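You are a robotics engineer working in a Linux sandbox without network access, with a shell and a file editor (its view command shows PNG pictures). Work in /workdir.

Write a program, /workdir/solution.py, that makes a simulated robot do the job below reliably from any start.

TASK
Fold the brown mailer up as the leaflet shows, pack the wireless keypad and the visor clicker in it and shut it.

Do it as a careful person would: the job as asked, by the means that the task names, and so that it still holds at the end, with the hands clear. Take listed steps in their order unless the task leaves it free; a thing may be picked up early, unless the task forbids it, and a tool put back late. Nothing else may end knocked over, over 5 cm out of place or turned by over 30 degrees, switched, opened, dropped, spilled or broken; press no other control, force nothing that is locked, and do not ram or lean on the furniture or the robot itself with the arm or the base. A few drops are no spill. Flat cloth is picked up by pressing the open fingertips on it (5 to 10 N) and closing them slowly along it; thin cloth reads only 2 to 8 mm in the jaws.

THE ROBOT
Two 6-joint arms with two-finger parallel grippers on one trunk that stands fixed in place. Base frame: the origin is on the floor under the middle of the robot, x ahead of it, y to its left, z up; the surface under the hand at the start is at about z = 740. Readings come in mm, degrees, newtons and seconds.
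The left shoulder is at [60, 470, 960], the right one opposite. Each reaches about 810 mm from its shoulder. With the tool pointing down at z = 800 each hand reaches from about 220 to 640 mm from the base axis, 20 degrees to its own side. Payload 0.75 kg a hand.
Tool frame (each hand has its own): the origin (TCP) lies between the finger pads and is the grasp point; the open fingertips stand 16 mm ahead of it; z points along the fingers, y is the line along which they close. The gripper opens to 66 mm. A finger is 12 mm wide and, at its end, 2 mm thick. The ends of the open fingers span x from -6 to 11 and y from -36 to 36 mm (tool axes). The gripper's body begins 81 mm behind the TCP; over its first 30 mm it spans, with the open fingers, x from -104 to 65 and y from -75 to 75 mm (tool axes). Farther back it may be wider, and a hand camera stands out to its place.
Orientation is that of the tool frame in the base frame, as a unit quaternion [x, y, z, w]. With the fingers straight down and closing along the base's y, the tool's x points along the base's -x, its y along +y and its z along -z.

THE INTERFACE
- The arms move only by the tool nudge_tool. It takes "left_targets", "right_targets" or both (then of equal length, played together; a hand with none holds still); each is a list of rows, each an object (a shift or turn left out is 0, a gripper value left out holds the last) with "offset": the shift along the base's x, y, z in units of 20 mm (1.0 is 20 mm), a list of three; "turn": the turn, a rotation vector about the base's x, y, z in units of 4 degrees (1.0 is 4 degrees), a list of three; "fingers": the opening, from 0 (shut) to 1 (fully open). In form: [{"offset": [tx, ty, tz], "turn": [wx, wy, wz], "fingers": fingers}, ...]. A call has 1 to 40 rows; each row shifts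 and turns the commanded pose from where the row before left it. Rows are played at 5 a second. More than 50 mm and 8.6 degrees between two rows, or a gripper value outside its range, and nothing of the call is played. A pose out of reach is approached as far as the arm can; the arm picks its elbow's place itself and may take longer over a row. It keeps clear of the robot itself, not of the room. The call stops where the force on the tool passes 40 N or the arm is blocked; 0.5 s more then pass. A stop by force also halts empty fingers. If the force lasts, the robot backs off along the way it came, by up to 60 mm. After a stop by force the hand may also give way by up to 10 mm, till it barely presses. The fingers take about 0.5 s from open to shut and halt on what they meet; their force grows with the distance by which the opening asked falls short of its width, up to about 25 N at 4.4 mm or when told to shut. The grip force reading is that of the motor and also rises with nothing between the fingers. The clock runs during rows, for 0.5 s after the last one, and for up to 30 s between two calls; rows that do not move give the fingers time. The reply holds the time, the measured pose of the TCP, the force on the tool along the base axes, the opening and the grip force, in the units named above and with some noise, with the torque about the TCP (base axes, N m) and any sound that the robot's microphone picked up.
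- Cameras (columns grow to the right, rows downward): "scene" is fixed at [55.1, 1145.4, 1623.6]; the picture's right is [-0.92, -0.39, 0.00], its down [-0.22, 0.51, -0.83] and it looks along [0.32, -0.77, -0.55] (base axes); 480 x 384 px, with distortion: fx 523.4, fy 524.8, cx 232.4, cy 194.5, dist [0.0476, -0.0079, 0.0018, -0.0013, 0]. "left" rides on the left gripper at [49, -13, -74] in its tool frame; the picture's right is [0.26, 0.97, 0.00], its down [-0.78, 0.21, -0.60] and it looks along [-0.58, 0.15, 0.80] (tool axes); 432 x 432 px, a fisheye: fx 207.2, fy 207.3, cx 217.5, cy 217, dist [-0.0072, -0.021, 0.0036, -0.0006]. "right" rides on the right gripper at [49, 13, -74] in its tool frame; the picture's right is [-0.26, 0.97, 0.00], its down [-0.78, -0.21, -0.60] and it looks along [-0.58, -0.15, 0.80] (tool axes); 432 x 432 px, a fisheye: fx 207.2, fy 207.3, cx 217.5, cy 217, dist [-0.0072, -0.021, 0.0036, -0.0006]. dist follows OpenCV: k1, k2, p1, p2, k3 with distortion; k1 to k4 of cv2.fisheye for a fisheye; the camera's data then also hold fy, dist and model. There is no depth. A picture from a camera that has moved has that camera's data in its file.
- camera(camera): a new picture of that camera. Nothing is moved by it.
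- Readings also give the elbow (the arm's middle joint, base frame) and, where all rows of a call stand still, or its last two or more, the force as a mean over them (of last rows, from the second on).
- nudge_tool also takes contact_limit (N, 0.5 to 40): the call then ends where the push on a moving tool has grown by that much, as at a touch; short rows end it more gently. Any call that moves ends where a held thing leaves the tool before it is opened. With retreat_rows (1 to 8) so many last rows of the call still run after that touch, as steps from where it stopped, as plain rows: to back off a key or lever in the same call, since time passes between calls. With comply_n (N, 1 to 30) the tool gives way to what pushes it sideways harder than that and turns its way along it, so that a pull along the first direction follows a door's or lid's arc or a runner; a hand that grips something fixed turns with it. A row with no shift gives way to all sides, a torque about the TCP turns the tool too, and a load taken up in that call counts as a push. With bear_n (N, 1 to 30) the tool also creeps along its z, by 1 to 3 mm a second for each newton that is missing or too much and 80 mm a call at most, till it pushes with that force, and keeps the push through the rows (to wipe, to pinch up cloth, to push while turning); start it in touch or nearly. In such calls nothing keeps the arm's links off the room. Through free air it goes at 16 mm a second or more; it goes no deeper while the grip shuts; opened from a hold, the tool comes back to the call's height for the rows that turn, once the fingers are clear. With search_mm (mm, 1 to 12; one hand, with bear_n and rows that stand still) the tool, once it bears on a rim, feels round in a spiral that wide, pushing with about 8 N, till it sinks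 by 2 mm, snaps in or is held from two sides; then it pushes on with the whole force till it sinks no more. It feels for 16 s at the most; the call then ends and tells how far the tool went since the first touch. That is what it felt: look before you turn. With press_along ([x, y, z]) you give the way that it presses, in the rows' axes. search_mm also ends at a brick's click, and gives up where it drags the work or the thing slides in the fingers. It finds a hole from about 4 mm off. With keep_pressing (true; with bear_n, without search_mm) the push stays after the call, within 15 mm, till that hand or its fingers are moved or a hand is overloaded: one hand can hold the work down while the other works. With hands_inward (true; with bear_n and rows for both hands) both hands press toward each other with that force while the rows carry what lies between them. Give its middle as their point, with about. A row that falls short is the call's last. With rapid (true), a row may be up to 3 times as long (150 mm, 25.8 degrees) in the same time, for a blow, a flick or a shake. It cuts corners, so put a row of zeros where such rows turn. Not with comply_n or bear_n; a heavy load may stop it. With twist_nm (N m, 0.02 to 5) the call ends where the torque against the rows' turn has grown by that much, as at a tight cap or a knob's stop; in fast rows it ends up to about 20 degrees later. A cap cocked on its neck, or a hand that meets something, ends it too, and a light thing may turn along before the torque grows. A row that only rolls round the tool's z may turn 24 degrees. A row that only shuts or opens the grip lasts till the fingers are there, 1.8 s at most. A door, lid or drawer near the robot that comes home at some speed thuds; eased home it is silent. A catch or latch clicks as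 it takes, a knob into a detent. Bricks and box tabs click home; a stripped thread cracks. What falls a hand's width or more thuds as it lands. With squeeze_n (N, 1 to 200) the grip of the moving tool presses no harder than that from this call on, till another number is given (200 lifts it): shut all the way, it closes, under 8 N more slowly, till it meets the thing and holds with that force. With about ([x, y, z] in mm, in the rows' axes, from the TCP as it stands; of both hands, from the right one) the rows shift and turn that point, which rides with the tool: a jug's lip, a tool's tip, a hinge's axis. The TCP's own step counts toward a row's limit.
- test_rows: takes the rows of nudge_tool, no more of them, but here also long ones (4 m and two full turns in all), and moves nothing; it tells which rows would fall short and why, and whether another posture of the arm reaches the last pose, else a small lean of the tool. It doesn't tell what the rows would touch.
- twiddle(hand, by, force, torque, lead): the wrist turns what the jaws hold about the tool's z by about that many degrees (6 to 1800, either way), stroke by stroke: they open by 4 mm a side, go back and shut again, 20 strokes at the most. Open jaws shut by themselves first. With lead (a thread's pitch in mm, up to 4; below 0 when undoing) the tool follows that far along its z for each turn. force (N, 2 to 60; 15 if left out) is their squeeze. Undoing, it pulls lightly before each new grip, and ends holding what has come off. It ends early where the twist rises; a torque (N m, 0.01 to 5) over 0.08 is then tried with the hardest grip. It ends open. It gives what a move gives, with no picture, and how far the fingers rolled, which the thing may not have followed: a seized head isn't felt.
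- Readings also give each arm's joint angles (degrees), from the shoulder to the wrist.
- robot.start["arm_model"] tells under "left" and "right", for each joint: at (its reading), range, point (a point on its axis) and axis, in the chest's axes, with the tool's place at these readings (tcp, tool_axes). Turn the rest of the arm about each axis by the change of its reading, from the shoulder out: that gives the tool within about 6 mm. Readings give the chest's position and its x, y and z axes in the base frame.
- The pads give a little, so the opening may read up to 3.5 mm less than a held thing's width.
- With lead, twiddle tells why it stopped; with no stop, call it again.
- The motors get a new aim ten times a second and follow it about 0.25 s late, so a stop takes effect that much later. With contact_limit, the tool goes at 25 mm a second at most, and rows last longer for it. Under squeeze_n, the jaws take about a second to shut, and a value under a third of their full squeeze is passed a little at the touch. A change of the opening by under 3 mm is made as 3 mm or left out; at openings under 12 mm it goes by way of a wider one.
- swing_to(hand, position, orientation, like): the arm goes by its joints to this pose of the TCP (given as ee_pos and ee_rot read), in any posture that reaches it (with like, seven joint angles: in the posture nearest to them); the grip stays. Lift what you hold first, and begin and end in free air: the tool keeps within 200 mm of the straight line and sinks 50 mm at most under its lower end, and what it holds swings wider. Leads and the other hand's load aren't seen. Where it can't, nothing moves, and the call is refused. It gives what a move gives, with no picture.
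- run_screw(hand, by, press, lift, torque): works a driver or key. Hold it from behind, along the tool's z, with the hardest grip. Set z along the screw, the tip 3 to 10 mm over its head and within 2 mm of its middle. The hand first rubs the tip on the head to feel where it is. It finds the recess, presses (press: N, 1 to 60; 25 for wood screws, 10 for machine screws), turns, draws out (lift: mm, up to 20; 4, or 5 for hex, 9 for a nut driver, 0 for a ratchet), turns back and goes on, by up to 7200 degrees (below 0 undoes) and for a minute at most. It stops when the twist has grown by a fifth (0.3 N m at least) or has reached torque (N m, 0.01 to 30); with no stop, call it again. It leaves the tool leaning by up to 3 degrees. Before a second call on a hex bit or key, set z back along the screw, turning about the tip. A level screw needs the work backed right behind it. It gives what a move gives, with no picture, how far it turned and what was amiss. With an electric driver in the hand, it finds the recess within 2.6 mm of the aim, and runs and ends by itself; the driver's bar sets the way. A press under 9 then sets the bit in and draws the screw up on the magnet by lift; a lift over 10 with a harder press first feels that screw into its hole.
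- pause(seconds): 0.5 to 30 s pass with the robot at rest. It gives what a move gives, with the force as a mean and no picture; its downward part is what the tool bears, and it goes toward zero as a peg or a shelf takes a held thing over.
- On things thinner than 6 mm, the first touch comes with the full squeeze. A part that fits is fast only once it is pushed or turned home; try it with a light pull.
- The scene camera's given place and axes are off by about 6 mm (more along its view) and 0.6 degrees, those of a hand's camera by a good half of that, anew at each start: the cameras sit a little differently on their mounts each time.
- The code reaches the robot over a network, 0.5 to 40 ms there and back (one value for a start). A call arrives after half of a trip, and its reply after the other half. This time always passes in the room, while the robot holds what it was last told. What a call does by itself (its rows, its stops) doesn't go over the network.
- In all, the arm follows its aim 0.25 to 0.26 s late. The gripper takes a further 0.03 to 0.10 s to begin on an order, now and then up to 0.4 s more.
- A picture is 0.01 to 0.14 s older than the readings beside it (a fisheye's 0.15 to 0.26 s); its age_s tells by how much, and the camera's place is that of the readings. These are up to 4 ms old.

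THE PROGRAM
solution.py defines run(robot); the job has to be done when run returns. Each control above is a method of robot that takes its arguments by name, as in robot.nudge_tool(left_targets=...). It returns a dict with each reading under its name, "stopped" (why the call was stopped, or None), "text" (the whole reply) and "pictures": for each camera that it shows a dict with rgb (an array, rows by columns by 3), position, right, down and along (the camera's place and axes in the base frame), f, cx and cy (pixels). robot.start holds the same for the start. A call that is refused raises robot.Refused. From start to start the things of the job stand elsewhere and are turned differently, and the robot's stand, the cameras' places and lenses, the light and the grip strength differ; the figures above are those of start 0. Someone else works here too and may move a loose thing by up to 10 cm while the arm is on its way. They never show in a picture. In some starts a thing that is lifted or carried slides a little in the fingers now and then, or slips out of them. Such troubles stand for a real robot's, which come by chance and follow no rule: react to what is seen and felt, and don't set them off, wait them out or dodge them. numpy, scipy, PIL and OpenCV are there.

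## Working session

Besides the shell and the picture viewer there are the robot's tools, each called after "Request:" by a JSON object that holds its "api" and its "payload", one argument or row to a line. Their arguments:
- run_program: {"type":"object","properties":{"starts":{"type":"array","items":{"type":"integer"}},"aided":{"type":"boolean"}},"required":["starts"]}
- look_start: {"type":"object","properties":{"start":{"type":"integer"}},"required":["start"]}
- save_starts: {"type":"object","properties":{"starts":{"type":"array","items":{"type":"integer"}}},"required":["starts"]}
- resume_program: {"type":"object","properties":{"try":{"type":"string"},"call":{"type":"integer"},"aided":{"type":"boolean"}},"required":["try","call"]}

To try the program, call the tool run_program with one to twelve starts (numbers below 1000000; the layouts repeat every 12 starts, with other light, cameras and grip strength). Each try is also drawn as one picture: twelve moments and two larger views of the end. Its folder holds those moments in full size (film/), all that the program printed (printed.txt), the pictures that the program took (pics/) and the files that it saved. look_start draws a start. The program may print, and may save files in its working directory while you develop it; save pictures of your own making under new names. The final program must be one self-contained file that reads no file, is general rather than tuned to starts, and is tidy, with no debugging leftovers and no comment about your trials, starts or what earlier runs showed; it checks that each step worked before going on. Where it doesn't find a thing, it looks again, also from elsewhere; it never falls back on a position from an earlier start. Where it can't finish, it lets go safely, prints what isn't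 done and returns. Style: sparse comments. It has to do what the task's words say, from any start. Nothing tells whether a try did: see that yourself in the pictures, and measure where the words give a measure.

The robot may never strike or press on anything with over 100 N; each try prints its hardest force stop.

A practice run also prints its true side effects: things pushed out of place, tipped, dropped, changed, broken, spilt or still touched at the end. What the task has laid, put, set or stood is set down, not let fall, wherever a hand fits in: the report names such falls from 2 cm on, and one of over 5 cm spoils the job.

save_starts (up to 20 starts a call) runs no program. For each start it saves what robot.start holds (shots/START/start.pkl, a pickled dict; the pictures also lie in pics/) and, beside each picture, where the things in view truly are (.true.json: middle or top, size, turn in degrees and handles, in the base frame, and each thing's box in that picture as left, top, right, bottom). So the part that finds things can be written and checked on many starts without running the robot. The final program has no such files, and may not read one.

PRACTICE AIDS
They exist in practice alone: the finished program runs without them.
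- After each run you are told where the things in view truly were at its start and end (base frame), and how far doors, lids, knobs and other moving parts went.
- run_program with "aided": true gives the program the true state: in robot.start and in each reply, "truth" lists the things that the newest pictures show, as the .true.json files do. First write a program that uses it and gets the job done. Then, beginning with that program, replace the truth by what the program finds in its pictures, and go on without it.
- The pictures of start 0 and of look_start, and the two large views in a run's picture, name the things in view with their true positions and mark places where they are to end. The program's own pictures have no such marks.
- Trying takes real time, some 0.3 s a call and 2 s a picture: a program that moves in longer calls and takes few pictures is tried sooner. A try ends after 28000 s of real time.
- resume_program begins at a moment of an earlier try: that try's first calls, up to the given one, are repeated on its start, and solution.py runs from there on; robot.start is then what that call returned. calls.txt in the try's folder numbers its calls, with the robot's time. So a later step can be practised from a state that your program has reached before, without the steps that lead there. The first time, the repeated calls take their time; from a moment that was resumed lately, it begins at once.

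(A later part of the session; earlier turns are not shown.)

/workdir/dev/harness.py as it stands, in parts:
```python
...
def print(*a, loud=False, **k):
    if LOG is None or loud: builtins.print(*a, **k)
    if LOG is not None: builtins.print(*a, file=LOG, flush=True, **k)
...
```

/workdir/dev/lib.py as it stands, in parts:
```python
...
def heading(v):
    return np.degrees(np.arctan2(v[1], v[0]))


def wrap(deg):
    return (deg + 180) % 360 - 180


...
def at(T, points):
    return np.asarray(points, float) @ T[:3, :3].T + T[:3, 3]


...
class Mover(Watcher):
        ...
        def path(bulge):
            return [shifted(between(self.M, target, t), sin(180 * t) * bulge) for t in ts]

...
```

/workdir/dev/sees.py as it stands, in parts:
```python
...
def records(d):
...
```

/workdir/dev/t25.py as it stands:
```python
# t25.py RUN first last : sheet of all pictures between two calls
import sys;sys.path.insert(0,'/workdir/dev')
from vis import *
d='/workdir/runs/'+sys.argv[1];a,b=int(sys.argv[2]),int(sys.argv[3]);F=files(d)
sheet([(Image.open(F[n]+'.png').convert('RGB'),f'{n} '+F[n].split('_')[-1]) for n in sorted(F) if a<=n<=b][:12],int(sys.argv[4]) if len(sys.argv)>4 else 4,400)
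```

```bash
cd /workdir; cat src/h_touch.py; grep -h "pick>grip" runs/088_start266/forces.txt runs/088_start226/forces.txt runs/082_start134/forces.txt runs/080_start122/forces.txt runs/079_start110/forces.txt| grep -v "w 6[56].. | .* w 6[56]" | cut -c1-150; head -8 runs/088_start218/log.txt;  python3 dev/t25.py 088_start218 795 845
```

```text
# ------------------------------------------------------ touching the card
# Strokes are planned in the mailer's frame as if the right hand worked and the left one held.

def finger_tip(R, opening, way):
    """The pad's end of the finger that stands farthest along a way."""
    return TIP + (0, opening / 2 * np.sign(R[:, 1] @ way), 0)


def arc_point(crease, way, angle, r):
    return np.asarray(crease, float) + r * (cos(angle) * np.asarray(way, float) + sin(angle) * UP)


def row_at(table, u):
    return [np.interp(u, np.arange(len(table)), column) for column in table.T]


class Folder(World):
    """Reaching for the card, holding it and pushing it."""

    worker, holder = "right", "left"

    def employ(self, hand):
        self.worker, self.holder = hand, OTHER[hand]

    @property
    def frame(self):
        return self.M @ np.diag([SIDE[self.worker], 1, 1, 1])

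    def placed(self, T):
        return self.frame @ T @ np.diag([1, SIDE[self.worker], 1, 1])

    def planned(self, T):
        return inv(self.frame) @ T @ np.diag([1, SIDE[self.worker], 1, 1])

    def named(self, name):
        side, _, rest = name.partition(" ")
        return OTHER[side] + " " + rest if rest and self.worker == "left" else name

    def mirrored(self, angles):
        return {self.named(name): angle for name, angle in angles.items()}

    def angle(self, name):
        return self.angles.get(self.named(name), 0.0)

    def rate(self, hand, steps, opening=0.0, touch=(), room=None):
        """The least clearance along steps of (pose, crease angles); the fingers may meet the touched panels."""
        arm, room, worst, last = self.hands[hand], room or self.room(hand), FAR, None
        touch = [self.named(name) for name in touch]
        path = [arm.solve(self.placed(T), 3) for T, _ in steps]
        for q, (_, angles) in zip(path, steps):
            if q is None or last is not None and np.abs(q - last).max() > 170:
                return -np.inf
            parts, frames, last = arm_parts(arm, q, opening), self.frames(**self.mirrored(angles)), q
            worst = min(worst, room(parts), gap_to(parts[:2], card_points(frames, touch)) + 3,
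                        gap_to(parts[2:7], card_points(frames)) - 3, q[4], 1.5 * (163 - q[2]), 3 * (q[2] - 17))
        return worst

    def choose(self, hand, options, plan, opening=0.0, touch=(), enough=3.0):
        """The first option whose plan leaves enough room, or else the roomiest."""
        room, best, most = self.room(hand), None, -7.0
        for option in options:
            gap = self.rate(hand, plan(*option), opening, touch, room)
            if gap > most:
                best, most = option, gap
            if gap >= enough:
                break
        if best is None:
            raise Trouble(f"the {hand} hand has no room")
        if best != options[0] or most < enough: print('  choose', hand, best, round(most, 1))  # DEV
        return best

    def reach(self, hand, T, back, opening=0.0):
        """Brings a hand exactly to a pose, from a little way back."""
        H = self.hands
        if H[hand].opening != opening:
            if H.grip(hand, opening) > opening + 1.7 and not opening:
                raise Trouble(f"the {hand} hand has caught something")
        self.travel(hand, H.joint_path(hand, [self.placed(shifted(T, back))])[0])
        H.move(hand, self.placed(T), 8)
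        H.settle(hand)

    def go(self, hand, poses, step=8.0, forces=None, openings=None, brace=0.0):
        """Moves through poses, with a force exerted and an opening at each. The other hand may brace against it."""
        H, path, extras = self.hands, [], [np.r_[self.hands[hand].push, self.hands[hand].opening]]
        for i, T in enumerate(poses):
            line = H.line(hand, self.placed(T), step, path[-1] if path else None)
            path += line
            extra = np.r_[self.frame[:3, :3] @ (np.zeros(3) if forces is None else forces[i]),
                          H[hand].opening if openings is None else openings[i]]
            extras += list(np.linspace(extras[-1], extra, len(line) + 1)[1:])
        extras = np.array(extras[1:])
        paths, pushes, mate = {hand: H.joint_path(hand, path)}, {hand: extras[:, :3]}, H[OTHER[hand]]
        if brace:
            paths[mate.hand], pushes[mate.hand] = [mate.goal] * len(path), mate.push * UP - brace * extras[:, :3] * (1, 1, 0)
        H.run(paths, 1, pushes, openings={hand: extras[:, 3]})

    def trace(self, hand, poses, openings=None, most=16.0):
        """Moves through poses one by one, pushing as hard as it takes to keep up with them."""
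        arm = self.hands[hand]
        force = self.frame[:3, :3].T @ arm.push
        for i, T in enumerate(poses):
            for _ in range(3):
                arm.goal, arm.way = arm.q, np.zeros(6)
                self.go(hand, [T], 20, [force], openings and [openings[i]])
                miss = at(arm.target, TIP) - at(arm.T, TIP)
                force = force + 0.6 * self.frame[:3, :3].T @ arm.stiffness() @ miss
                force *= min(1, most / (norm(force) + 1e-9))
                if norm(miss) < 3.5:
                    break
            if norm(miss) > 14:
                raise Trouble(f"the {hand} hand is held back")
            if _ == 2: print('   trace', i, self.frame[:3, :3].T @ miss, force)  # DEV

    def bear(self, hand, T, newtons, back=(0, 0, 30)):
        """Sets the shut fingers on something and presses down."""
        self.reach(hand, shifted(T, 5 * UP), back)
        if not self.hands.touch(hand):
            raise Trouble(f"the {hand} hand does not feel what it is to press")
        self.hands.press(hand, newtons, True)

    def hold(self, x, y, tilt, toward, roll, newtons=19, shifts=((0, 0),), later=()):
        """Holds the mailer down by its floor, clear of where its flaps are now and will be later."""
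        def plan(shift, *stance):
            return [(tip_against(np.array([x + shift[0], y + shift[1], CARD]), -UP, lean(*stance)), angles) for angles in ({}, *later)]

        options = stances(shifts, (tilt, tilt + 5, tilt - 5), (toward, toward - 10, toward + 10), (roll, roll - 15, roll + 15))
        self.bear(self.holder, plan(*self.choose(self.holder, options, plan, 0.0, ["floor"]))[0][0], newtons)

    def let_go(self, hand):
        self.hands.press(hand, 0)
        self.hands.move(hand, shifted(self.hands[hand].target, 25 * UP), 8)

    def park(self, *hands):
        for hand in sorted(hands, key=lambda h: self.hands[h].push.any()):
            if self.hands[hand].push.any():
                self.let_go(hand)
            self.look_from(hand, self.lookout(hand))

    def look_from(self, hand, q):
        arm = self.hands[hand]
        if np.abs(arm.goal - q).max() > 4 or arm.lost:
            self.travel(hand, q, still=1)
        if arm.opening < 66 and not arm.load:
            self.hands.grip(hand, 66.0)

    def fingertip(self, hand, way):
        T = self.planned(self.hands[hand].T)
        return at(T, finger_tip(T[:3, :3], self.hands[hand].opening, way))

    def hook(self, crease, way, length, top, stance, preload, curl, lowest):
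        """Lifts a flap off the table by the friction of a pad on its edge, and lets it go again."""
        H, hand, way = self.hands, self.worker, np.asarray(way, float)
        self.reach(hand, hook_pose(crease, way, stance, 0, length + 4, 7), 35 * UP, 66.0)
        down = 0.45 * preload * UP * H.touch(hand, most=14)
        z = max(self.fingertip(hand, way)[2], -4 if down.any() else lowest)
        toward = (self.fingertip(self.holder, way) - self.fingertip(hand, way)) * (1, 1, 0)
        skew = toward / abs(toward @ way) + way  # a push straight at the holding hand does not turn the mailer
        self.go(hand, [hook_pose(crease, way, stance, 0, r, z) for r in (length + 1, length - 2)], 2,
                [-down - 3 * way, -down + (preload + 1) * (skew - way)], brace=0.4)
        r = np.clip((self.fingertip(hand, way) - crease) @ way, length - 6, length + 2)
        angles = np.r_[np.degrees(np.array([0, 1.5, 3]) / length), np.linspace(350 / length, top, 9)]
        loads = np.interp(angles, (25, 60), (preload, 0.45 * preload))
        forces = [arc_point(0, way, a, -f) + f * cos(a) * skew + arc_point(0, way, a + 90, a / 18) for a, f in zip(angles, loads)]
        self.go(hand, [hook_pose(crease, way, stance, a, r - curl * min(a / 26, 1) ** 2, z) for a in angles], 6, forces, brace=0.5)
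        p = self.fingertip(hand, way) - crease; print(f'  hook z {z:.1f} in {r - length:.1f} up {np.hypot(p @ way, p[2] - z) - length:.1f}', down[2])  # DEV
        if curl: self.snap('hooked', ('scene',))  # DEV
        T = hook_pose(crease, way, stance, 30, length + 26, z, 10)
        self.go(hand, [hook_pose(crease, way, stance, top, length + 7, z), T, shifted(T, 45 * UP)], brace=1.0)


FINGERS = surface([(Solid(*FINGER.slices, step=2.0), T) for _, T in hand_parts(np.eye(4), 0)[:2]])


def behind(angles, name, xy, R):
    """The pose in which the shut fingers, their tip at a place of the blank, meet a panel's outer face."""
    F = unfold(np.eye(4), angles)[name]
    T = tip_at(at(F, (*xy, 0)), R)
    P = at(inv(F) @ T, FINGERS)
    return shifted(T, -F[:3, 2] * P[depth_in(PANELS[name][3], P[:, :2]) > 0, 2].max(initial=0))


def behind_edge(angle, length, pitch, depth):
    """The angle and radius of a fingertip whose face, at a pitch, bears on a flap's edge."""
    slant = min(angle + pitch, 90)
    r, lag = length - 3 - depth * sin(slant), depth * cos(slant) + CARD / 2
    return angle - heading((r, lag)), np.hypot(r, lag)


def shove_pose(crease, way, stance, angle, length, pitch=14.0, depth=14.0, opening=66.0):
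    """The open hand with its outer finger behind a flap's edge."""
    return hook_pose(crease, way, stance, *behind_edge(angle, length, pitch, depth), CARD / 2, pitch, opening)


def hook_pose(crease, way, stance, angle, r, z=0.0, pitch=None, opening=66.0):
    """The open hand with its outer fingertip on an arc round a crease. A stance is a lean along the crease and a roll."""
    sideways, roll = stance
    pitch = 9 + 0.35 * min(angle, 32) if pitch is None else pitch
    R = turn(np.cross(UP, way) * pitch) @ turn(np.multiply(way, sideways)) @ lean(0, heading(np.negative(way)), roll)
    return tip_at(arc_point(crease, way, angle, r) + z * UP, R, finger_tip(R, opening, way))


# The back wall's angle: the fork's slope against it, its slant toward the lid and how far its roll trails.
FORK = np.array([(0, 30, 0, 0), (10, 30, 0, 9), (20, 27, 0, 6), (40, 20, 8, 5), (60, 10, 14, 5), (70, 3, 18, 2),
                 (85, -6, 21, 0), (105, -8, 22, 4), (112, -8, 23, 10), (132, -13, 28, 38)], float)


def fork_pose(angle, opening=66.0, x=74.0, r=45.0):
    """The right hand, coming from the side, with one finger under the back wall."""
    slope, slant, trail = [np.interp(angle, FORK[:, 0], column) for column in FORK.T[1:]]
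    along, face, across = [arc_point(0, (0, 1, 0), angle + a, 1) for a in (0, 90, 90 - trail)]
    R = aim(-cos(slope) * (sin(slant) * along + (cos(slant), 0, 0)) - sin(slope) * face, across)
    return tip_at(r * along - CARD / 2 * face + (x, HALF_Y, CARD / 2), R, finger_tip(R, opening, -face))


# An ear's angle, and the tilt, heading and roll of the finger that pushes it.
EARS = {"right back ear": np.array([(0, 52, 175, 40), (145, 46, 158, 40)], float),
        "right front ear": np.array([(-45, 28, 198, 66), (30, 50, 177, 66)], float)}


def ear_pose(angles, name, change):
    stance = [np.interp(angles[name], EARS[name][:, 0], column) for column in EARS[name].T[1:]]
    return behind(angles, name, (123, 76.5 if "back" in name else -76.5), lean(*np.add(stance, change)))


def wing_pose(angles, change):
    return behind(angles, "right wing", (118, 166), lean(*np.add((70, 206 - 0.3 * angles["right wing"], 82), change)))


SIDE_CREASES = ("right outer", "right top", "right inner")

# The side wall's three creases, the tool's tilt, and the room left behind the outer wall.
RAISE = np.array([(0, 2, 10, 30), (15, 6, 25, 30), (45, 6, 25, 33), (70, 6, 25, 36), (90, 6, 25, 40)], float)
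CURL = np.array([(50, 4, 24, 48), (90, 6, 30, 45), (91, 14, 40, 42), (90, 45, 45, 38), (75, 70, 45, 34)], float)
ROLL = np.array([(50, 42, 18, 14, 40), (68, 55, 30, 14, 22), (88, 75, 32, 12, 1), (90, 86, 36, 6, -3),
                 (90, 88, 48, 0, -3), (90, 90, 56, -5, 1)], float)


def side_angles(row):
    return dict(zip(SIDE_CREASES, row))


def edge_height(row):
    return np.dot((60.8, 7, 58.7), sin(np.cumsum(row[:3])))


def inner_face(row):
    return arc_point(0, (1, 0, 0), sum(row[:3]) + 90, 1)


def curl_pose(rise, top, inner, tilt, r=None, slant=0.0, roll=90.0, y=0.0):
    """The shut hand with its leading finger on the inner wall: on its face at a radius, or else behind its edge."""
    F, R = unfold(np.eye(4), side_angles((rise, top, inner)))["right inner"], rot(1, tilt) @ rot(0, slant) @ lean(0, 180, roll)
    out = R[:, 1] * np.sign(R[0, 1])
    if r:
        lead = at(F, (156.3 + r, y, 0))
    else:
        lead = arc_point(at(F, (156.3, y, CARD / 2)), (1, 0, 0), *behind_edge(rise + top + inner, 58.7, tilt - 21, 13))
    lead += out * 2 * (out @ F[:3, 2] < 0)
    lead[2] = max(lead[2], 5)
    return tip_at(lead, R)


def roll_pose(rise, top, inner, tilt, slack, r=48.0, slant=12.0, y=-8.0):
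    """The pose and opening with one finger on the inner wall and the other behind the outer one."""
    T, F = curl_pose(rise, top, inner, tilt, r, slant, -90, y), unfold(np.eye(4), side_angles([rise]))["right outer"]
    out = T[:3, 1] * np.sign(T[0, 1])
    opening = np.clip((F[:3, 3] - at(T, TIP)) @ F[:3, 2] / min(out @ F[:3, 2], -0.01) + slack, 0, 64)
    return shifted(T, out * opening / 2), opening


def ear_press_pose(back, R, r=40.0):
    """The shut fingers lying across the sloping edge of the far back ear."""
    edge = at(unfold(np.eye(4), {"back": back, "left back ear": 88})["left back ear"], (-85 - r, 132 - 0.625 * r, CARD / 2))
    return tip_at(edge + 5.5 * UP, R, TIP - (0, 0, 12))
88 189 nudge r [ 418.8  303.4 1006.4] F [-0.2 -0.5 -0.7] 1 w 66.0 | [ 366.2 -287.2  762.5] F [-1.  -0.4  0.6] 1 w 45.2 set_aside>pick>grip>send>play
851 1404 nudge l [623.4 279.8 766.6] F [15.3 -4.1  1.6] 16 w 39.0 | [ 350.9 -278.9  964.5] F [2.  0.9 0.3] 2 w 65.6 put_in>pick>grip>send>play
904 1490 nudge r [351.3 192.3 969.9] F [ 3.9 -2.1 -0.8] 5 w 66.0 | [ 360.2 -315.6  766.3] F [-2.8 -3.  -0.2] 4 w 45.2 put_in>pick>grip>send>play
86 179 nudge r [ 418.8  303.2 1007.6] F [-0.2 -0.2  0.1] 0 w 66.1 | [ 357.9 -288.8  763.4] F [-0.5 -1.3  1.2] 2 w 45.1 set_aside>pick>grip>send>play
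896 1446 nudge l [643.6 267.8 768.4] F [10.5 -3.6  0. ] 11 w 38.8 | [ 358.7 -273.6  964.5] F [ 1.5  0.4 -1.5] 2 w 65.5 put_in>pick>grip>send>play
943 1524 nudge r [348.4 200.  970.8] F [ 2.1 -0.8 -1.6] 3 w 66.1 | [ 358.8 -306.5  766.8] F [-0.2 -1.3 -0.8] 2 w 45.1 put_in>pick>grip>send>play
85 175 nudge r [ 419.5  303.9 1006.4] F [ 0.1 -0.7 -0.6] 1 w 66.0 | [ 365.6 -287.   762. ] F [0.7 0.9 0.2] 1 w 45.2 set_aside>pick>grip>send>play
920 1503 nudge l [625.4 273.8 771.2] F [-8.8  3.3 -0.7] 9 w 38.8 | [ 355.5 -278.2  964.5] F [0.3 1.3 0.3] 1 w 65.6 put_in>pick>grip>send>play
966 1581 nudge r [357.7 192.5 968.7] F [ 3.  -2.2 -0.8] 4 w 66.0 | [ 355.1 -327.9  764.2] F [1.5 0.8 0. ] 2 w 45.2 put_in>pick>grip>send>play
85 198 nudge r [ 419.3  303.  1008.4] F [-0.5  0.  -0.6] 1 w 66.0 | [ 367.1 -285.5  762.1] F [-1.3 -1.5  0.6] 2 w 45.2 set_aside>pick>grip>send>play
781 1361 nudge l [626.6 263.5 770.7] F [10.7 -4.3  2.6] 12 w 39.0 | [ 345.5 -268.5  963.3] F [-0.4 -0.2  0.4] 1 w 66.0 put_in>pick>grip>send>play
830 1444 nudge r [351.6 198.6 969.3] F [ 1.8 -1.8 -2.4] 3 w 66.0 | [ 355.3 -311.9  765.8] F [-1.  -0.2 -0.7] 1 w 45.2 put_in>pick>grip>send>play
89 192 nudge r [ 418.   301.  1009.6] F [-0.2 -0.8  0.3] 1 w 66.1 | [ 367.4 -286.3  762.6] F [-1.6 -1.2  0.2] 2 w 45.4 set_aside>pick>grip>send>play
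879 1428 nudge l [625.4 273.7 761.5] F [ 1.1 -0.8  0.6] 1 w 39.2 | [ 349.9 -277.4  963.4] F [ 2.   1.  -1.2] 3 w 65.8 put_in>pick>grip>send>play
932 1514 nudge r [350.4 189.7 970.3] F [ 3.1 -1.1 -1.5] 4 w 65.8 | [ 356.9 -316.2  766.6] F [-0.2  0.2  0.3] 0 w 45.4 put_in>pick>grip>send>play
/workdir/runs/088_start218
calibrated [ 421.8  -11.4 -139.7] 0.32 26
item clicker [704.  197.6 -56.8] 0.91
item keypad [ 361.2 -283.8 -156.8] 0.95
MARK 0 call 71 t 133 cpu 20
spot [390. -28.] -91.0
blank [422.4 -11.3] -139.7 scene 257 0.96
item clicker [703.3 197.8 -57.7] 0.9
```

View /workdir/v/a.png

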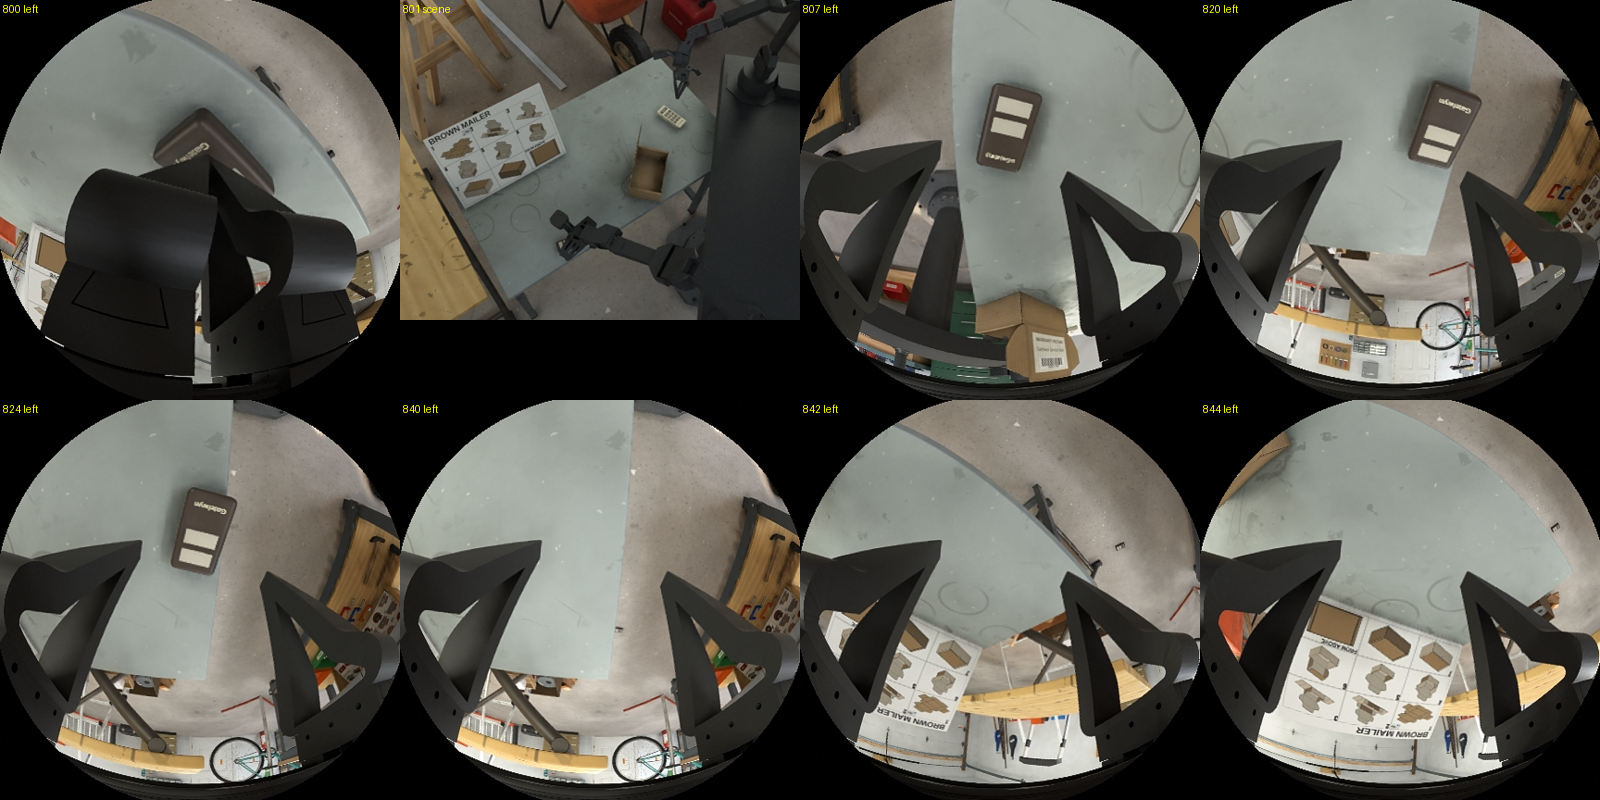

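```bash
cd /workdir; for d in runs/0{79,80,82,88}_start*; do echo -n "$(basename $d | cut -c10-) "; grep "packed" $d/log.txt | awk '{printf "%s %.0f,%.0f; ", substr($2,1,1), $3, $4}'; echo; done | paste - - ; cat src/m_shut.py src/z_run.py
```

```text
108 c -29,10; c -30,-29; k 7,28; 	109 c -26,9; c -29,-25; k 4,26; 
110 c -29,12; c -31,-26; k 7,25; 	111 c -32,10; c -33,-22; k 4,28; 
112 c -29,13; c -27,-24; k 10,26; 	113 c -31,9; c -31,-27; k 7,25; k 7,29; 
114 c -32,11; c -31,-23; k 5,27; 	115 c -28,9; c -29,-29; k 8,26; 
116 c -31,10; c -30,-20; k 1,30; 	117 c -28,10; c -28,-22; k 5,27; 
118 	119 c -29,9; c -30,-23; k 6,26; 
120 c -32,10; c -33,-22; k 8,27; 	121 c -32,10; c -33,-28; k 8,24; k 8,28; 
122 c -31,13; c -30,-27; k 7,27; 	123 
124 c -31,8; c -33,-29; k 9,26; 	125 c -27,10; c -29,-25; k 5,26; 
126 c -32,10; c -32,-24; k 8,26; 	127 c -29,10; c -30,-29; k 6,25; 
128 c -29,11; c -32,-28; k 4,27; 	129 c -28,10; c -28,-29; k 6,28; 
130 c -29,12; c -29,-22; k 7,26; 	131 c -31,10; c -32,-27; k 5,28; 
132 	133 c -32,11; c -33,-25; k 5,25; 
134 c -31,12; c -32,-23; k 8,25; 	135 c -29,13; c -29,-21; k 5,27; 
136 c -31,9; c -32,-31; k 7,24; k 7,28; 	137 c -29,13; c -29,-29; k 5,27; 
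138 c -29,12; c -29,-24; k 7,25; k 7,28; 	139 c -32,10; c -32,-23; k 4,25; k 4,28; 
140 c -31,11; c -32,-27; k 3,28; 	141 c -30,9; c -32,-28; k 4,28; 
142 c -28,12; c -28,-27; k 8,29; 	143 c -30,10; c -33,-29; k 10,26; 
132 c -28,9; c -32,-30; k 10,26; 	143 
210 c -34,12; c -37,-31; k 5,26; 	218 
223 	225 c -29,11; c -29,-29; k 4,27; 
226 c -30,10; c -30,-25; k 6,26; 	233 c -30,10; c -30,-27; k 8,26; 
247 c -30,8; c -31,-25; 	266 c -28,11; c -26,-24; k 6,26; 
285 c -28,9; c -27,-25; k 4,26; 	299 c -28,13; c -30,-28; k 6,25; 


# ------------------------------------------- the wings, the tuck and the lid

def twist_pose(lid, tuck, slant, r=27.0, depth=25.0):
    """The right hand, coming from the side, with the tuck between its fingers."""
    F = unfold(np.eye(4), {"back": 90, "lid": lid, "tuck": tuck})["tuck"]
    return F @ tip_at(np.array([72 - depth, 227 + r, CARD / 2]), aim((-cos(slant), -sin(slant), 0), (0, 0, -1)))


# The lid's and the tuck's angle, the tool's slant to the front and to the side, and the gap from its rear finger to the lid.
CLOSE = np.array([(0, 65, 0, 34, 30), (8, 85, 0, 32, 16), (20, 100, 2, 28, 10), (38, 113, 9, 23, 6), (58, 116, 21, 18, 3),
                  (71, 108, 29, 16, 0)], float)
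SHUT_X = -20.0


def tip_corner(R):
    return np.array([8.0 if R[2, 0] < 0 else -3.0, 0, 16])


def corner_pose(lid, tuck, slant, pitch, gap, more=0.0, roll=0.0, r=31.0):
    """The pose and opening astride the tuck's crease, with one fingertip on the tuck and the other toward the lid."""
    F, across = unfold(np.eye(4), {"back": 90, "lid": lid, "tuck": tuck}), rot(0, slant)[:, 1]
    tip, face, R = at(F["tuck"], (SHUT_X, 227 + r, 0)), F["lid"][:3, 2], rot(0, slant) @ lean(pitch + more, 180, roll)
    opening = min((F["lid"][:3, 3] - tip) @ face / (across @ face) + gap, 66)
    return tip_at(tip + across * opening / 2, R, tip_corner(R)), opening


def lid_pose(lid, slant, opening, r, more=0.0, roll=0.0):
    """The hand with its rear fingertip on the lid."""
    R = rot(0, slant) @ lean(CLOSE[-1, 3] + more, 180, roll)
    tip = at(unfold(np.eye(4), {"back": 90, "lid": lid})["lid"], (SHUT_X, 117.5 + r, 0))
    return tip_at(tip - rot(0, slant)[:, 1] * opening / 2, R, tip_corner(R))


class Shutter(Packer):
    """Steps six and seven of the leaflet."""

    def hold_box(self, hand, *creases):
        """Frees a hand to work on the lid while the other holds the floor beside the items."""
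        self.begin(hand, "lid", *creases)
        if not self.hands[self.holder].holding:
            self.park(*HANDS)
            place = {"right": (35, -19, 30, 14, 193), "left": (-32, -16, 4, 90, 180)}[hand]
            shifts = [(SIDE[hand] * x, y) for x, y in ((0, 0), (6, -3), (-5, 6), (13, -8))]
            self.hold(*place, 16, shifts, [{"tuck": 116}] * ("tuck" in creases))
            self.see("lid", *creases)

    def tuck(self):
        H, hand, top = self.hands, "right", 116
        if self.angle("tuck") > 52:
            return
        self.hold_box(hand, "tuck")
        lid, first = self.angle("lid"), self.angle("tuck")
        slant, = self.choose(hand, stances((25, 18, 32, 10)), lambda s: [(twist_pose(0, a, s), {"tuck": a}) for a in (first, 60, top)],
                             3.0, ["tuck"])
        T = twist_pose(lid, first, slant)
        self.reach(hand, T @ pose((0, 0, -42)), (15, 0, 0), 40.0)
        self.go(hand, [T])
        print('  tuck grip', H.grip(hand, 0.0))  # DEV
        self.go(hand, [twist_pose(lid * (1 - t), first + t * (top - first), slant) for t in np.linspace(0.1, 1, 14)])
        self.snap('twisted')  # DEV
        self.wait(CREEP)
        self.go(hand, [twist_pose(0, a, slant) for a in np.linspace(top, 68, 7)])
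        H.grip(hand, 30.0)
        self.go(hand, [twist_pose(0, 68, slant) @ pose((0, 0, -55))])
        self.angles.update(lid=0.0, tuck=64.0)
        self.see("lid", "tuck")
        if self.angle("tuck") <= 52:
            raise Trouble("the tuck does not stay bent")

    def wing(self, hand):
        for _ in range(3):
            if hand + " wing" not in self.done:
                self.bend_wing(hand)
        if hand + " wing" not in self.done:
            raise Trouble(f"the {hand} wing does not stay bent")

    def bend_wing(self, hand):
        name, top = "right wing", 151
        self.hold_box(hand, name)
        self.strokes[hand + " wing"] += 1
        now, first = self.mirrored(self.angles), self.angle(name)

        def push(angle, *change):
            return wing_pose({**now, name: angle}, change)

        def face(angle):
            return unfold(np.eye(4), {**now, name: angle})[name][:3, 2]

        def plan(*change):
            return ([(shifted(push(first, *change), back - 9 * face(first)), {})]
                    + [(push(a, *change), {name: a}) for a in (first, 50, 100, top)])

        back = np.array([30, 0, 0]) - 3 * face(first)
        change = self.choose(hand, stances((0, -10, -20, 8), (0, -10, 10), (0, -30, 30)), plan, 0.0, [name])
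        self.reach(hand, shifted(push(first, *change), -9 * face(first)), back)
        angles = np.linspace(first, top, 20)
        self.go(hand, [push(a, *change) for a in angles], 8, [face(a) * min(a / 15, 4) for a in angles])
        self.snap('wing')  # DEV
        self.wait(CREEP)
        self.go(hand, [push(a, *change) for a in np.linspace(top, 62, 9)] + [shifted(push(62, *change), (30, 0, 0))])
        self.angles[self.named(name)] = 90.0
        self.see(name, "lid", closely=True, unsure=True)
        if self.stays(name, 84, 70):
            self.done.add(hand + " wing")

    def back_up(self):
        """Sets the holding hand's fingers behind the back wall, so that the box cannot slide away."""
        def plan(x, *stance):
            return [(behind({"back": 90}, "back", (x, HALF_Y + 42), lean(*stance)), {})]

        options = stances((-35, -45), (63, 55, 72), (-30, -24, -18), (-45, 45, 0))
        T = plan(*self.choose(self.holder, options, plan, 0.0, ["back"]))[0][0]
        self.reach(self.holder, shifted(T, (0, 7, 0)), (-15, 12, 12))
        self.go(self.holder, [shifted(T, (0, 1, 0))])

    def check_wings(self, lid, tuck):
        """A wing that lands on its wall stops the lid, and the box gives way instead; both are then bent anew."""
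        M = self.M
        self.angles.update(lid=lid, tuck=tuck)
        self.see("lid", "tuck", parked=False)
        if self.angle("lid") < 30 and self.astray(M, 10, 4):
            self.done -= {"left wing", "right wing"}
            raise Trouble("a wing catches on its wall")
        self.M = M

    def close(self):
        """Guides the tuck in behind the front wall with one finger, then presses the lid home with the other."""
        H, hand = self.hands, self.worker
        table = CLOSE.copy()
        table[0, 1] = self.angle("tuck")
        table[:, 0] = np.maximum(table[:, 0], self.angle("lid"))
        table[1:, 2:4] = [[np.interp(lid, CLOSE[:, 0], column) for column in CLOSE.T[2:4]] for lid in table[1:, 0]]
        rows = [row_at(table, u) for u in np.linspace(0, 5, 21)]

        def plan(*stance):
            return [(corner_pose(*row, *stance)[0], {"lid": row[0], "tuck": row[1]}) for row in rows[::4]]

        stance = self.choose(hand, stances((0, 7, -7), (0, 180)), plan, 44.0, ["lid", "tuck"], 0.0)
        poses, openings = zip(*[corner_pose(*row, *stance) for row in rows])
        self.reach(hand, shifted(poses[0], 8 * UP), 20 * UP, openings[0])
        self.trace(hand, poses[:15], openings[:15])
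        self.check_wings(*rows[14][:2])
        self.trace(hand, poses[15:], openings[15:])
        self.snap('shut')  # DEV
        lid, _, slant = rows[-1][:3]
        tip = at(poses[-1], tip_corner(poses[-1][:3, :3])) + rot(0, slant)[:, 1] * openings[-1] / 2
        r = norm(tip[1:] - (HALF_Y, WALL + CARD / 2))
        rows = np.linspace((lid, slant, openings[-1]), (lid + 5, 0, 66), 6)[1:]
        self.trace(hand, [lid_pose(*row, r, *stance) for row in rows], list(rows[:, 2]))
        self.snap('handed')  # DEV
        self.trace(hand, [lid_pose(a, 0, 66, r, *stance) for a in np.linspace(lid + 8, 94, 4)], most=12)
        self.snap('pressed')  # DEV
        if at(self.planned(H[hand].T), TIP)[2] > WALL + 8:
            raise Trouble("the lid does not go down")
        self.wait(12)
        self.go(hand, [shifted(self.planned(H[hand].target), 70 * UP)])
        self.angles.update(lid=90.0, tuck=90.0)

    def shut(self):
        for hand in HANDS if self.angle("lid") < 14 else ():
            self.wing(hand)
        self.park(*HANDS)
        self.begin("left" if self.spot[1, 3] > -35 else "right", "lid", "tuck")
        self.see("lid", "tuck")
        self.back_up()
        self.close()
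        self.go(self.holder, [shifted(self.planned(self.hands[self.holder].target), (-15, 20, 25))])
        self.park(*HANDS)
        self.wait(10)
        self.see("lid", "tuck", closely=True, unsure=True)
        if self.angle("lid") < 78:
            raise Trouble("the lid does not stay shut")


# ----------------------------------------------------------- the whole job

FAILED_FITS = ValueError, IndexError, QhullError  # raised where the pictures hold too little to fit a model to


class Job(Shutter):
    """The steps in their order, each tried again if it fails."""

    def steps(self):
        return [("find the things", self.survey),
                ("bring the mailer within reach", self.make_room),
                ("raise the back wall", self.back_wall),
                ("raise the front wall", self.front_wall),
                ("turn the left ears in", self.ears, "left"),
                ("turn the right ears in", self.ears, "right"),
                ("roll the right side wall in", self.side_wall, "right"),
                ("roll the left side wall in", self.side_wall, "left"),
                ("bring the box near", self.bring_near),
                ("pack the clicker", self.pack, "clicker"),
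                ("pack the keypad", self.pack, "keypad"),
                ("fold the left wing", self.wing, "left"),
                ("fold the tuck", self.tuck),
                ("fold the right wing", self.wing, "right"),
                ("shut the lid", self.shut)]

    def back_off(self, hand):
        """Lets go of the card and draws a hand back the roomiest way."""
        H, arm = self.hands, self.hands[hand]
        H.press(hand, 0)
        pinching = not arm.load and arm.opening < arm.width - 1
        H.grip(hand, min(arm.width + 25, 66) if pinching else arm.opening, squeeze_n=200)
        room, card, T, length = self.room(hand), card_points(self.frames()), arm.target, 70 if pinching else 50

        def gap(way):
            path = [arm.solve(shifted(T, share * length * way)) for share in (0.25, 0.5, 0.75, 1)]
            if any(q is None for q in path):
                return -np.inf
            return sum(min(room(parts), gap_to(parts, card)) for parts in (arm_parts(arm, q) for q in path))

        mixes = ((0, 1, 0), (1, 1, 0), (1, 0, 0), (1, 1, 1), (0.3, 0, 1))[:2 if pinching else None]
        way = max((unit(a * UP - b * T[:3, 2] + c * SIDE[hand] * self.M[:3, 0]) for a, b, c in mixes), key=gap)
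        if gap(way) > -np.inf:
            H.move(hand, shifted(T, length * way), 8)

    def recover(self):
        """Frees the hands, whatever they were doing, and looks at the mailer anew."""
        H = self.hands
        if self.table is None:
            return
        for hand in sorted(HANDS, key=lambda h: h != self.worker):
            if H[hand].target[2, 3] < TABLE + 200 or gap_to(arm_parts(H[hand], H[hand].goal), card_points(self.frames())) < 15:
                self.back_off(hand)
        creases = [self.named(name) for name in self.bending]
        if self.spot is not None:
            try:
                self.see(*creases, unsure=True, parked=False)
            except Trouble as trouble:
                print("Looking again:", trouble)
        for hand in HANDS:
            if H[hand].load:
                self.put_down(hand)
        self.park(*HANDS)
        if self.spot is not None:
            self.see(*creases, closely=True, unsure=True)

    def attempt(self, what, step, *args):
        """Returns whether a step could be done."""
        for tries in range(6):
            try:
                if tries:
                    self.recover()
                step(*args)
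                return True
            except (Trouble, self.hands.robot.Refused, *FAILED_FITS) as trouble:
                print(f"Trying to {what}: {trouble}")
                self.failed(trouble)  # DEV
        return False

    def work(self):
        steps = self.steps()
        while steps and self.attempt(*steps[0]):
            del steps[0]
        if steps:
            self.attempt("let go", self.recover)
            print("Not done:", "; ".join(what for what, *_ in steps))
        else:
            print("The keypad and the clicker are packed and the mailer is shut.")


def run(robot):
    Job(Hands(robot)).work()
```

```bash
cd /workdir; cat > /tmp/c.py <<'E'
import sys;sys.path.insert(0,'/workdir/dev')
from rv import *
for d in sys.argv[1:]:
    print(d);last=None
    for r in records('/workdir/runs/'+d):
        if r['trueM'] is None: continue
        M=inv(r['G'])@r['trueM']
        t=r['items'].get('visor clicker')
        if t and t['call']>=r['n']-4 and abs(at(inv(M),t['centre'])[0])<80:
            now=(tuple(np.round(at(inv(M),t['centre']))),round(wrap(t['yaw']-heading(M[:,0]))),t.get('tilt'))
            if now!=last: print('  ',r['n'],r['tag'],*map(int,now[0]),now[1:])
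            last=now
E
python3 /tmp/c.py 088_start210 082_start136 088_start132; sed -n 1,60p src/b_model.py; python3 dev/t25.py 088_start210 1015 1110
```

```text
088_start210
   844 put_in -37 -22 104 (90, 18)
   857 see_inside -37 11 11 (90, 0)
   873 see_inside -39 -31 11 (89, 0)
   951 bend_wing -38 -31 11 (89, 0)
   983 twisted -39 -31 11 (89, 0)
   993 tuck -38 -31 11 (89, 0)
   1000 wing -39 -31 11 (89, 0)
   1018 shut -39 -31 11 (88, 0)
   1069 shut -38 -32 11 (89, 0)
   1078 handed -40 -32 11 (89, 0)
   1109 recover -40 -31 11 (89, 0)
   1129 failed -39 -31 11 (88, 0)
   1147 recover -40 -31 11 (88, 0)
   1169 failed -39 -31 11 (88, 0)
   1190 shut -40 -31 11 (88, 0)
   1207 failed -39 -31 11 (88, 0)
   1242 failed -39 -30 11 (87, 0)
   1278 failed -38 -31 11 (87, 0)
082_start136
   993 put_in -32 -22 105 (-89, 18)
   1004 see_inside -30 8 11 (-88, 0)
   1018 see_inside -30 -32 11 (-89, 0)
   1055 see_inside -31 -32 11 (-90, 0)
   1155 tuck -31 -32 11 (-89, 0)
   1225 check_wings -30 -32 11 (-89, 0)
   1233 shut -31 -32 11 (-90, 0)
   1241 handed -32 -31 11 (-89, 0)
088_start132
   768 put_in -29 -20 106 (-90, 18)
   781 see_inside -28 9 11 (-89, 0)
   797 see_inside -32 -29 11 (-91, 0)
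   855 hold_box -31 -28 11 (-91, 0)
   900 hold_box -32 -29 11 (-91, 0)
   950 shut -31 -28 11 (-91, 0)
   994 check_wings -31 -29 11 (-91, 0)
   1005 shut -31 -30 11 (-91, 0)
   1013 handed -30 -30 11 (-90, 0)


# -------------------------------------------------------------- the mailer
# Its frame lies on the table under the middle of the floor panel: x to the right, y toward the lid.

CARD = 3.0
HALF_X, HALF_Y, WALL = 88.5, 56.5, 61.0


def both_halves(half):
    return half + [(-x, y) for x, y in reversed(half)]


def blank():
    """Panel name: parent, a point of its crease, the way it lies from there, its outline."""
    panels = {
        "floor": (None, (0, 0), (0, 1), both_halves([(88.5, -56.5), (88.5, 56.5)])),
        "front": ("floor", (0, -56.5), (0, -1), both_halves([(85, -117.3), (85, -56.5)])),
        "back": ("floor", (0, 56.5), (0, 1), both_halves([(85, 56.5), (85, 117.5)])),
        "lid": ("back", (0, 117.5), (0, 1), both_halves([(77, 117.5), (77, 227)])),
        "tuck": ("lid", (0, 227), (0, 1), both_halves([(72, 227), (72, 264), (69.5, 273), (63, 279.5), (54, 282)])),
    }
    ear = [(85, 59), (133, 59), (137, 63), (137, 99.5), (113, 114.5), (85, 114.5)]
    wing = [(77, 120), (90, 123), (102, 130), (112, 139.5), (121, 151.5), (128, 166), (128, 202.5), (77, 221.5)]
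    for hand, s in SIDE.items():
        for name, parent, x, outline in (
                ("front ear", "front", 85, [(x, -y) for x, y in reversed(ear)]),
                ("back ear", "back", 85, ear),
                ("outer", "floor", 88.5, [(88.5, -57.7), (149.3, -57.7), (149.3, 57.7), (88.5, 57.7)]),
                ("top", hand + " outer", 149.3, [(149.3, -53.7), (156.3, -53.7), (156.3, 53.7), (149.3, 53.7)]),
                ("inner", hand + " top", 156.3, [(156.3, -53.7), (215, -51.7), (215, 51.7), (156.3, 53.7)]),
                ("wing", "lid", 77, wing)):
            panels[hand + " " + name] = (parent, (s * x, 0), (s, 0), [(s * a, b) for a, b in outline[::s]])
    return {name: (parent, np.array([*crease, CARD / 2]), np.array([*way, 0.0]), np.array(outline, float))
            for name, (parent, crease, way, outline) in panels.items()}


PANELS = blank()
CREASES = [name for name in PANELS if name != "floor"]


def unfold(M, angles):
    """For each panel, the transform from the flat blank to where it is now."""
    frames = {"floor": M}
    for name in CREASES:
        parent, crease, way, _ = PANELS[name]
        R = turn(np.cross(way, UP) * angles.get(name, 0.0))
        frames[name] = frames[parent] @ pose(crease - R @ crease, R)
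    return frames


LABEL = np.array([(-62, 131.5), (-62, 211.5), (62, 211.5), (62, 131.5)])  # white, on the lid's outer face; a hole in the brown


def rim_samples(step=5.0):
    """Points along each panel's outline and the label's: the panel, the point, the outward normal, and if it is the label's."""
    rows = []
    for k, outline in [*enumerate(panel[3] for panel in PANELS.values()), (list(PANELS).index("lid"), LABEL)]:
        for a, b in zip(outline, np.roll(outline, -1, 0)):
            n, out = int(norm(b - a) / step), unit((b[1] - a[1], a[0] - b[0]))
```

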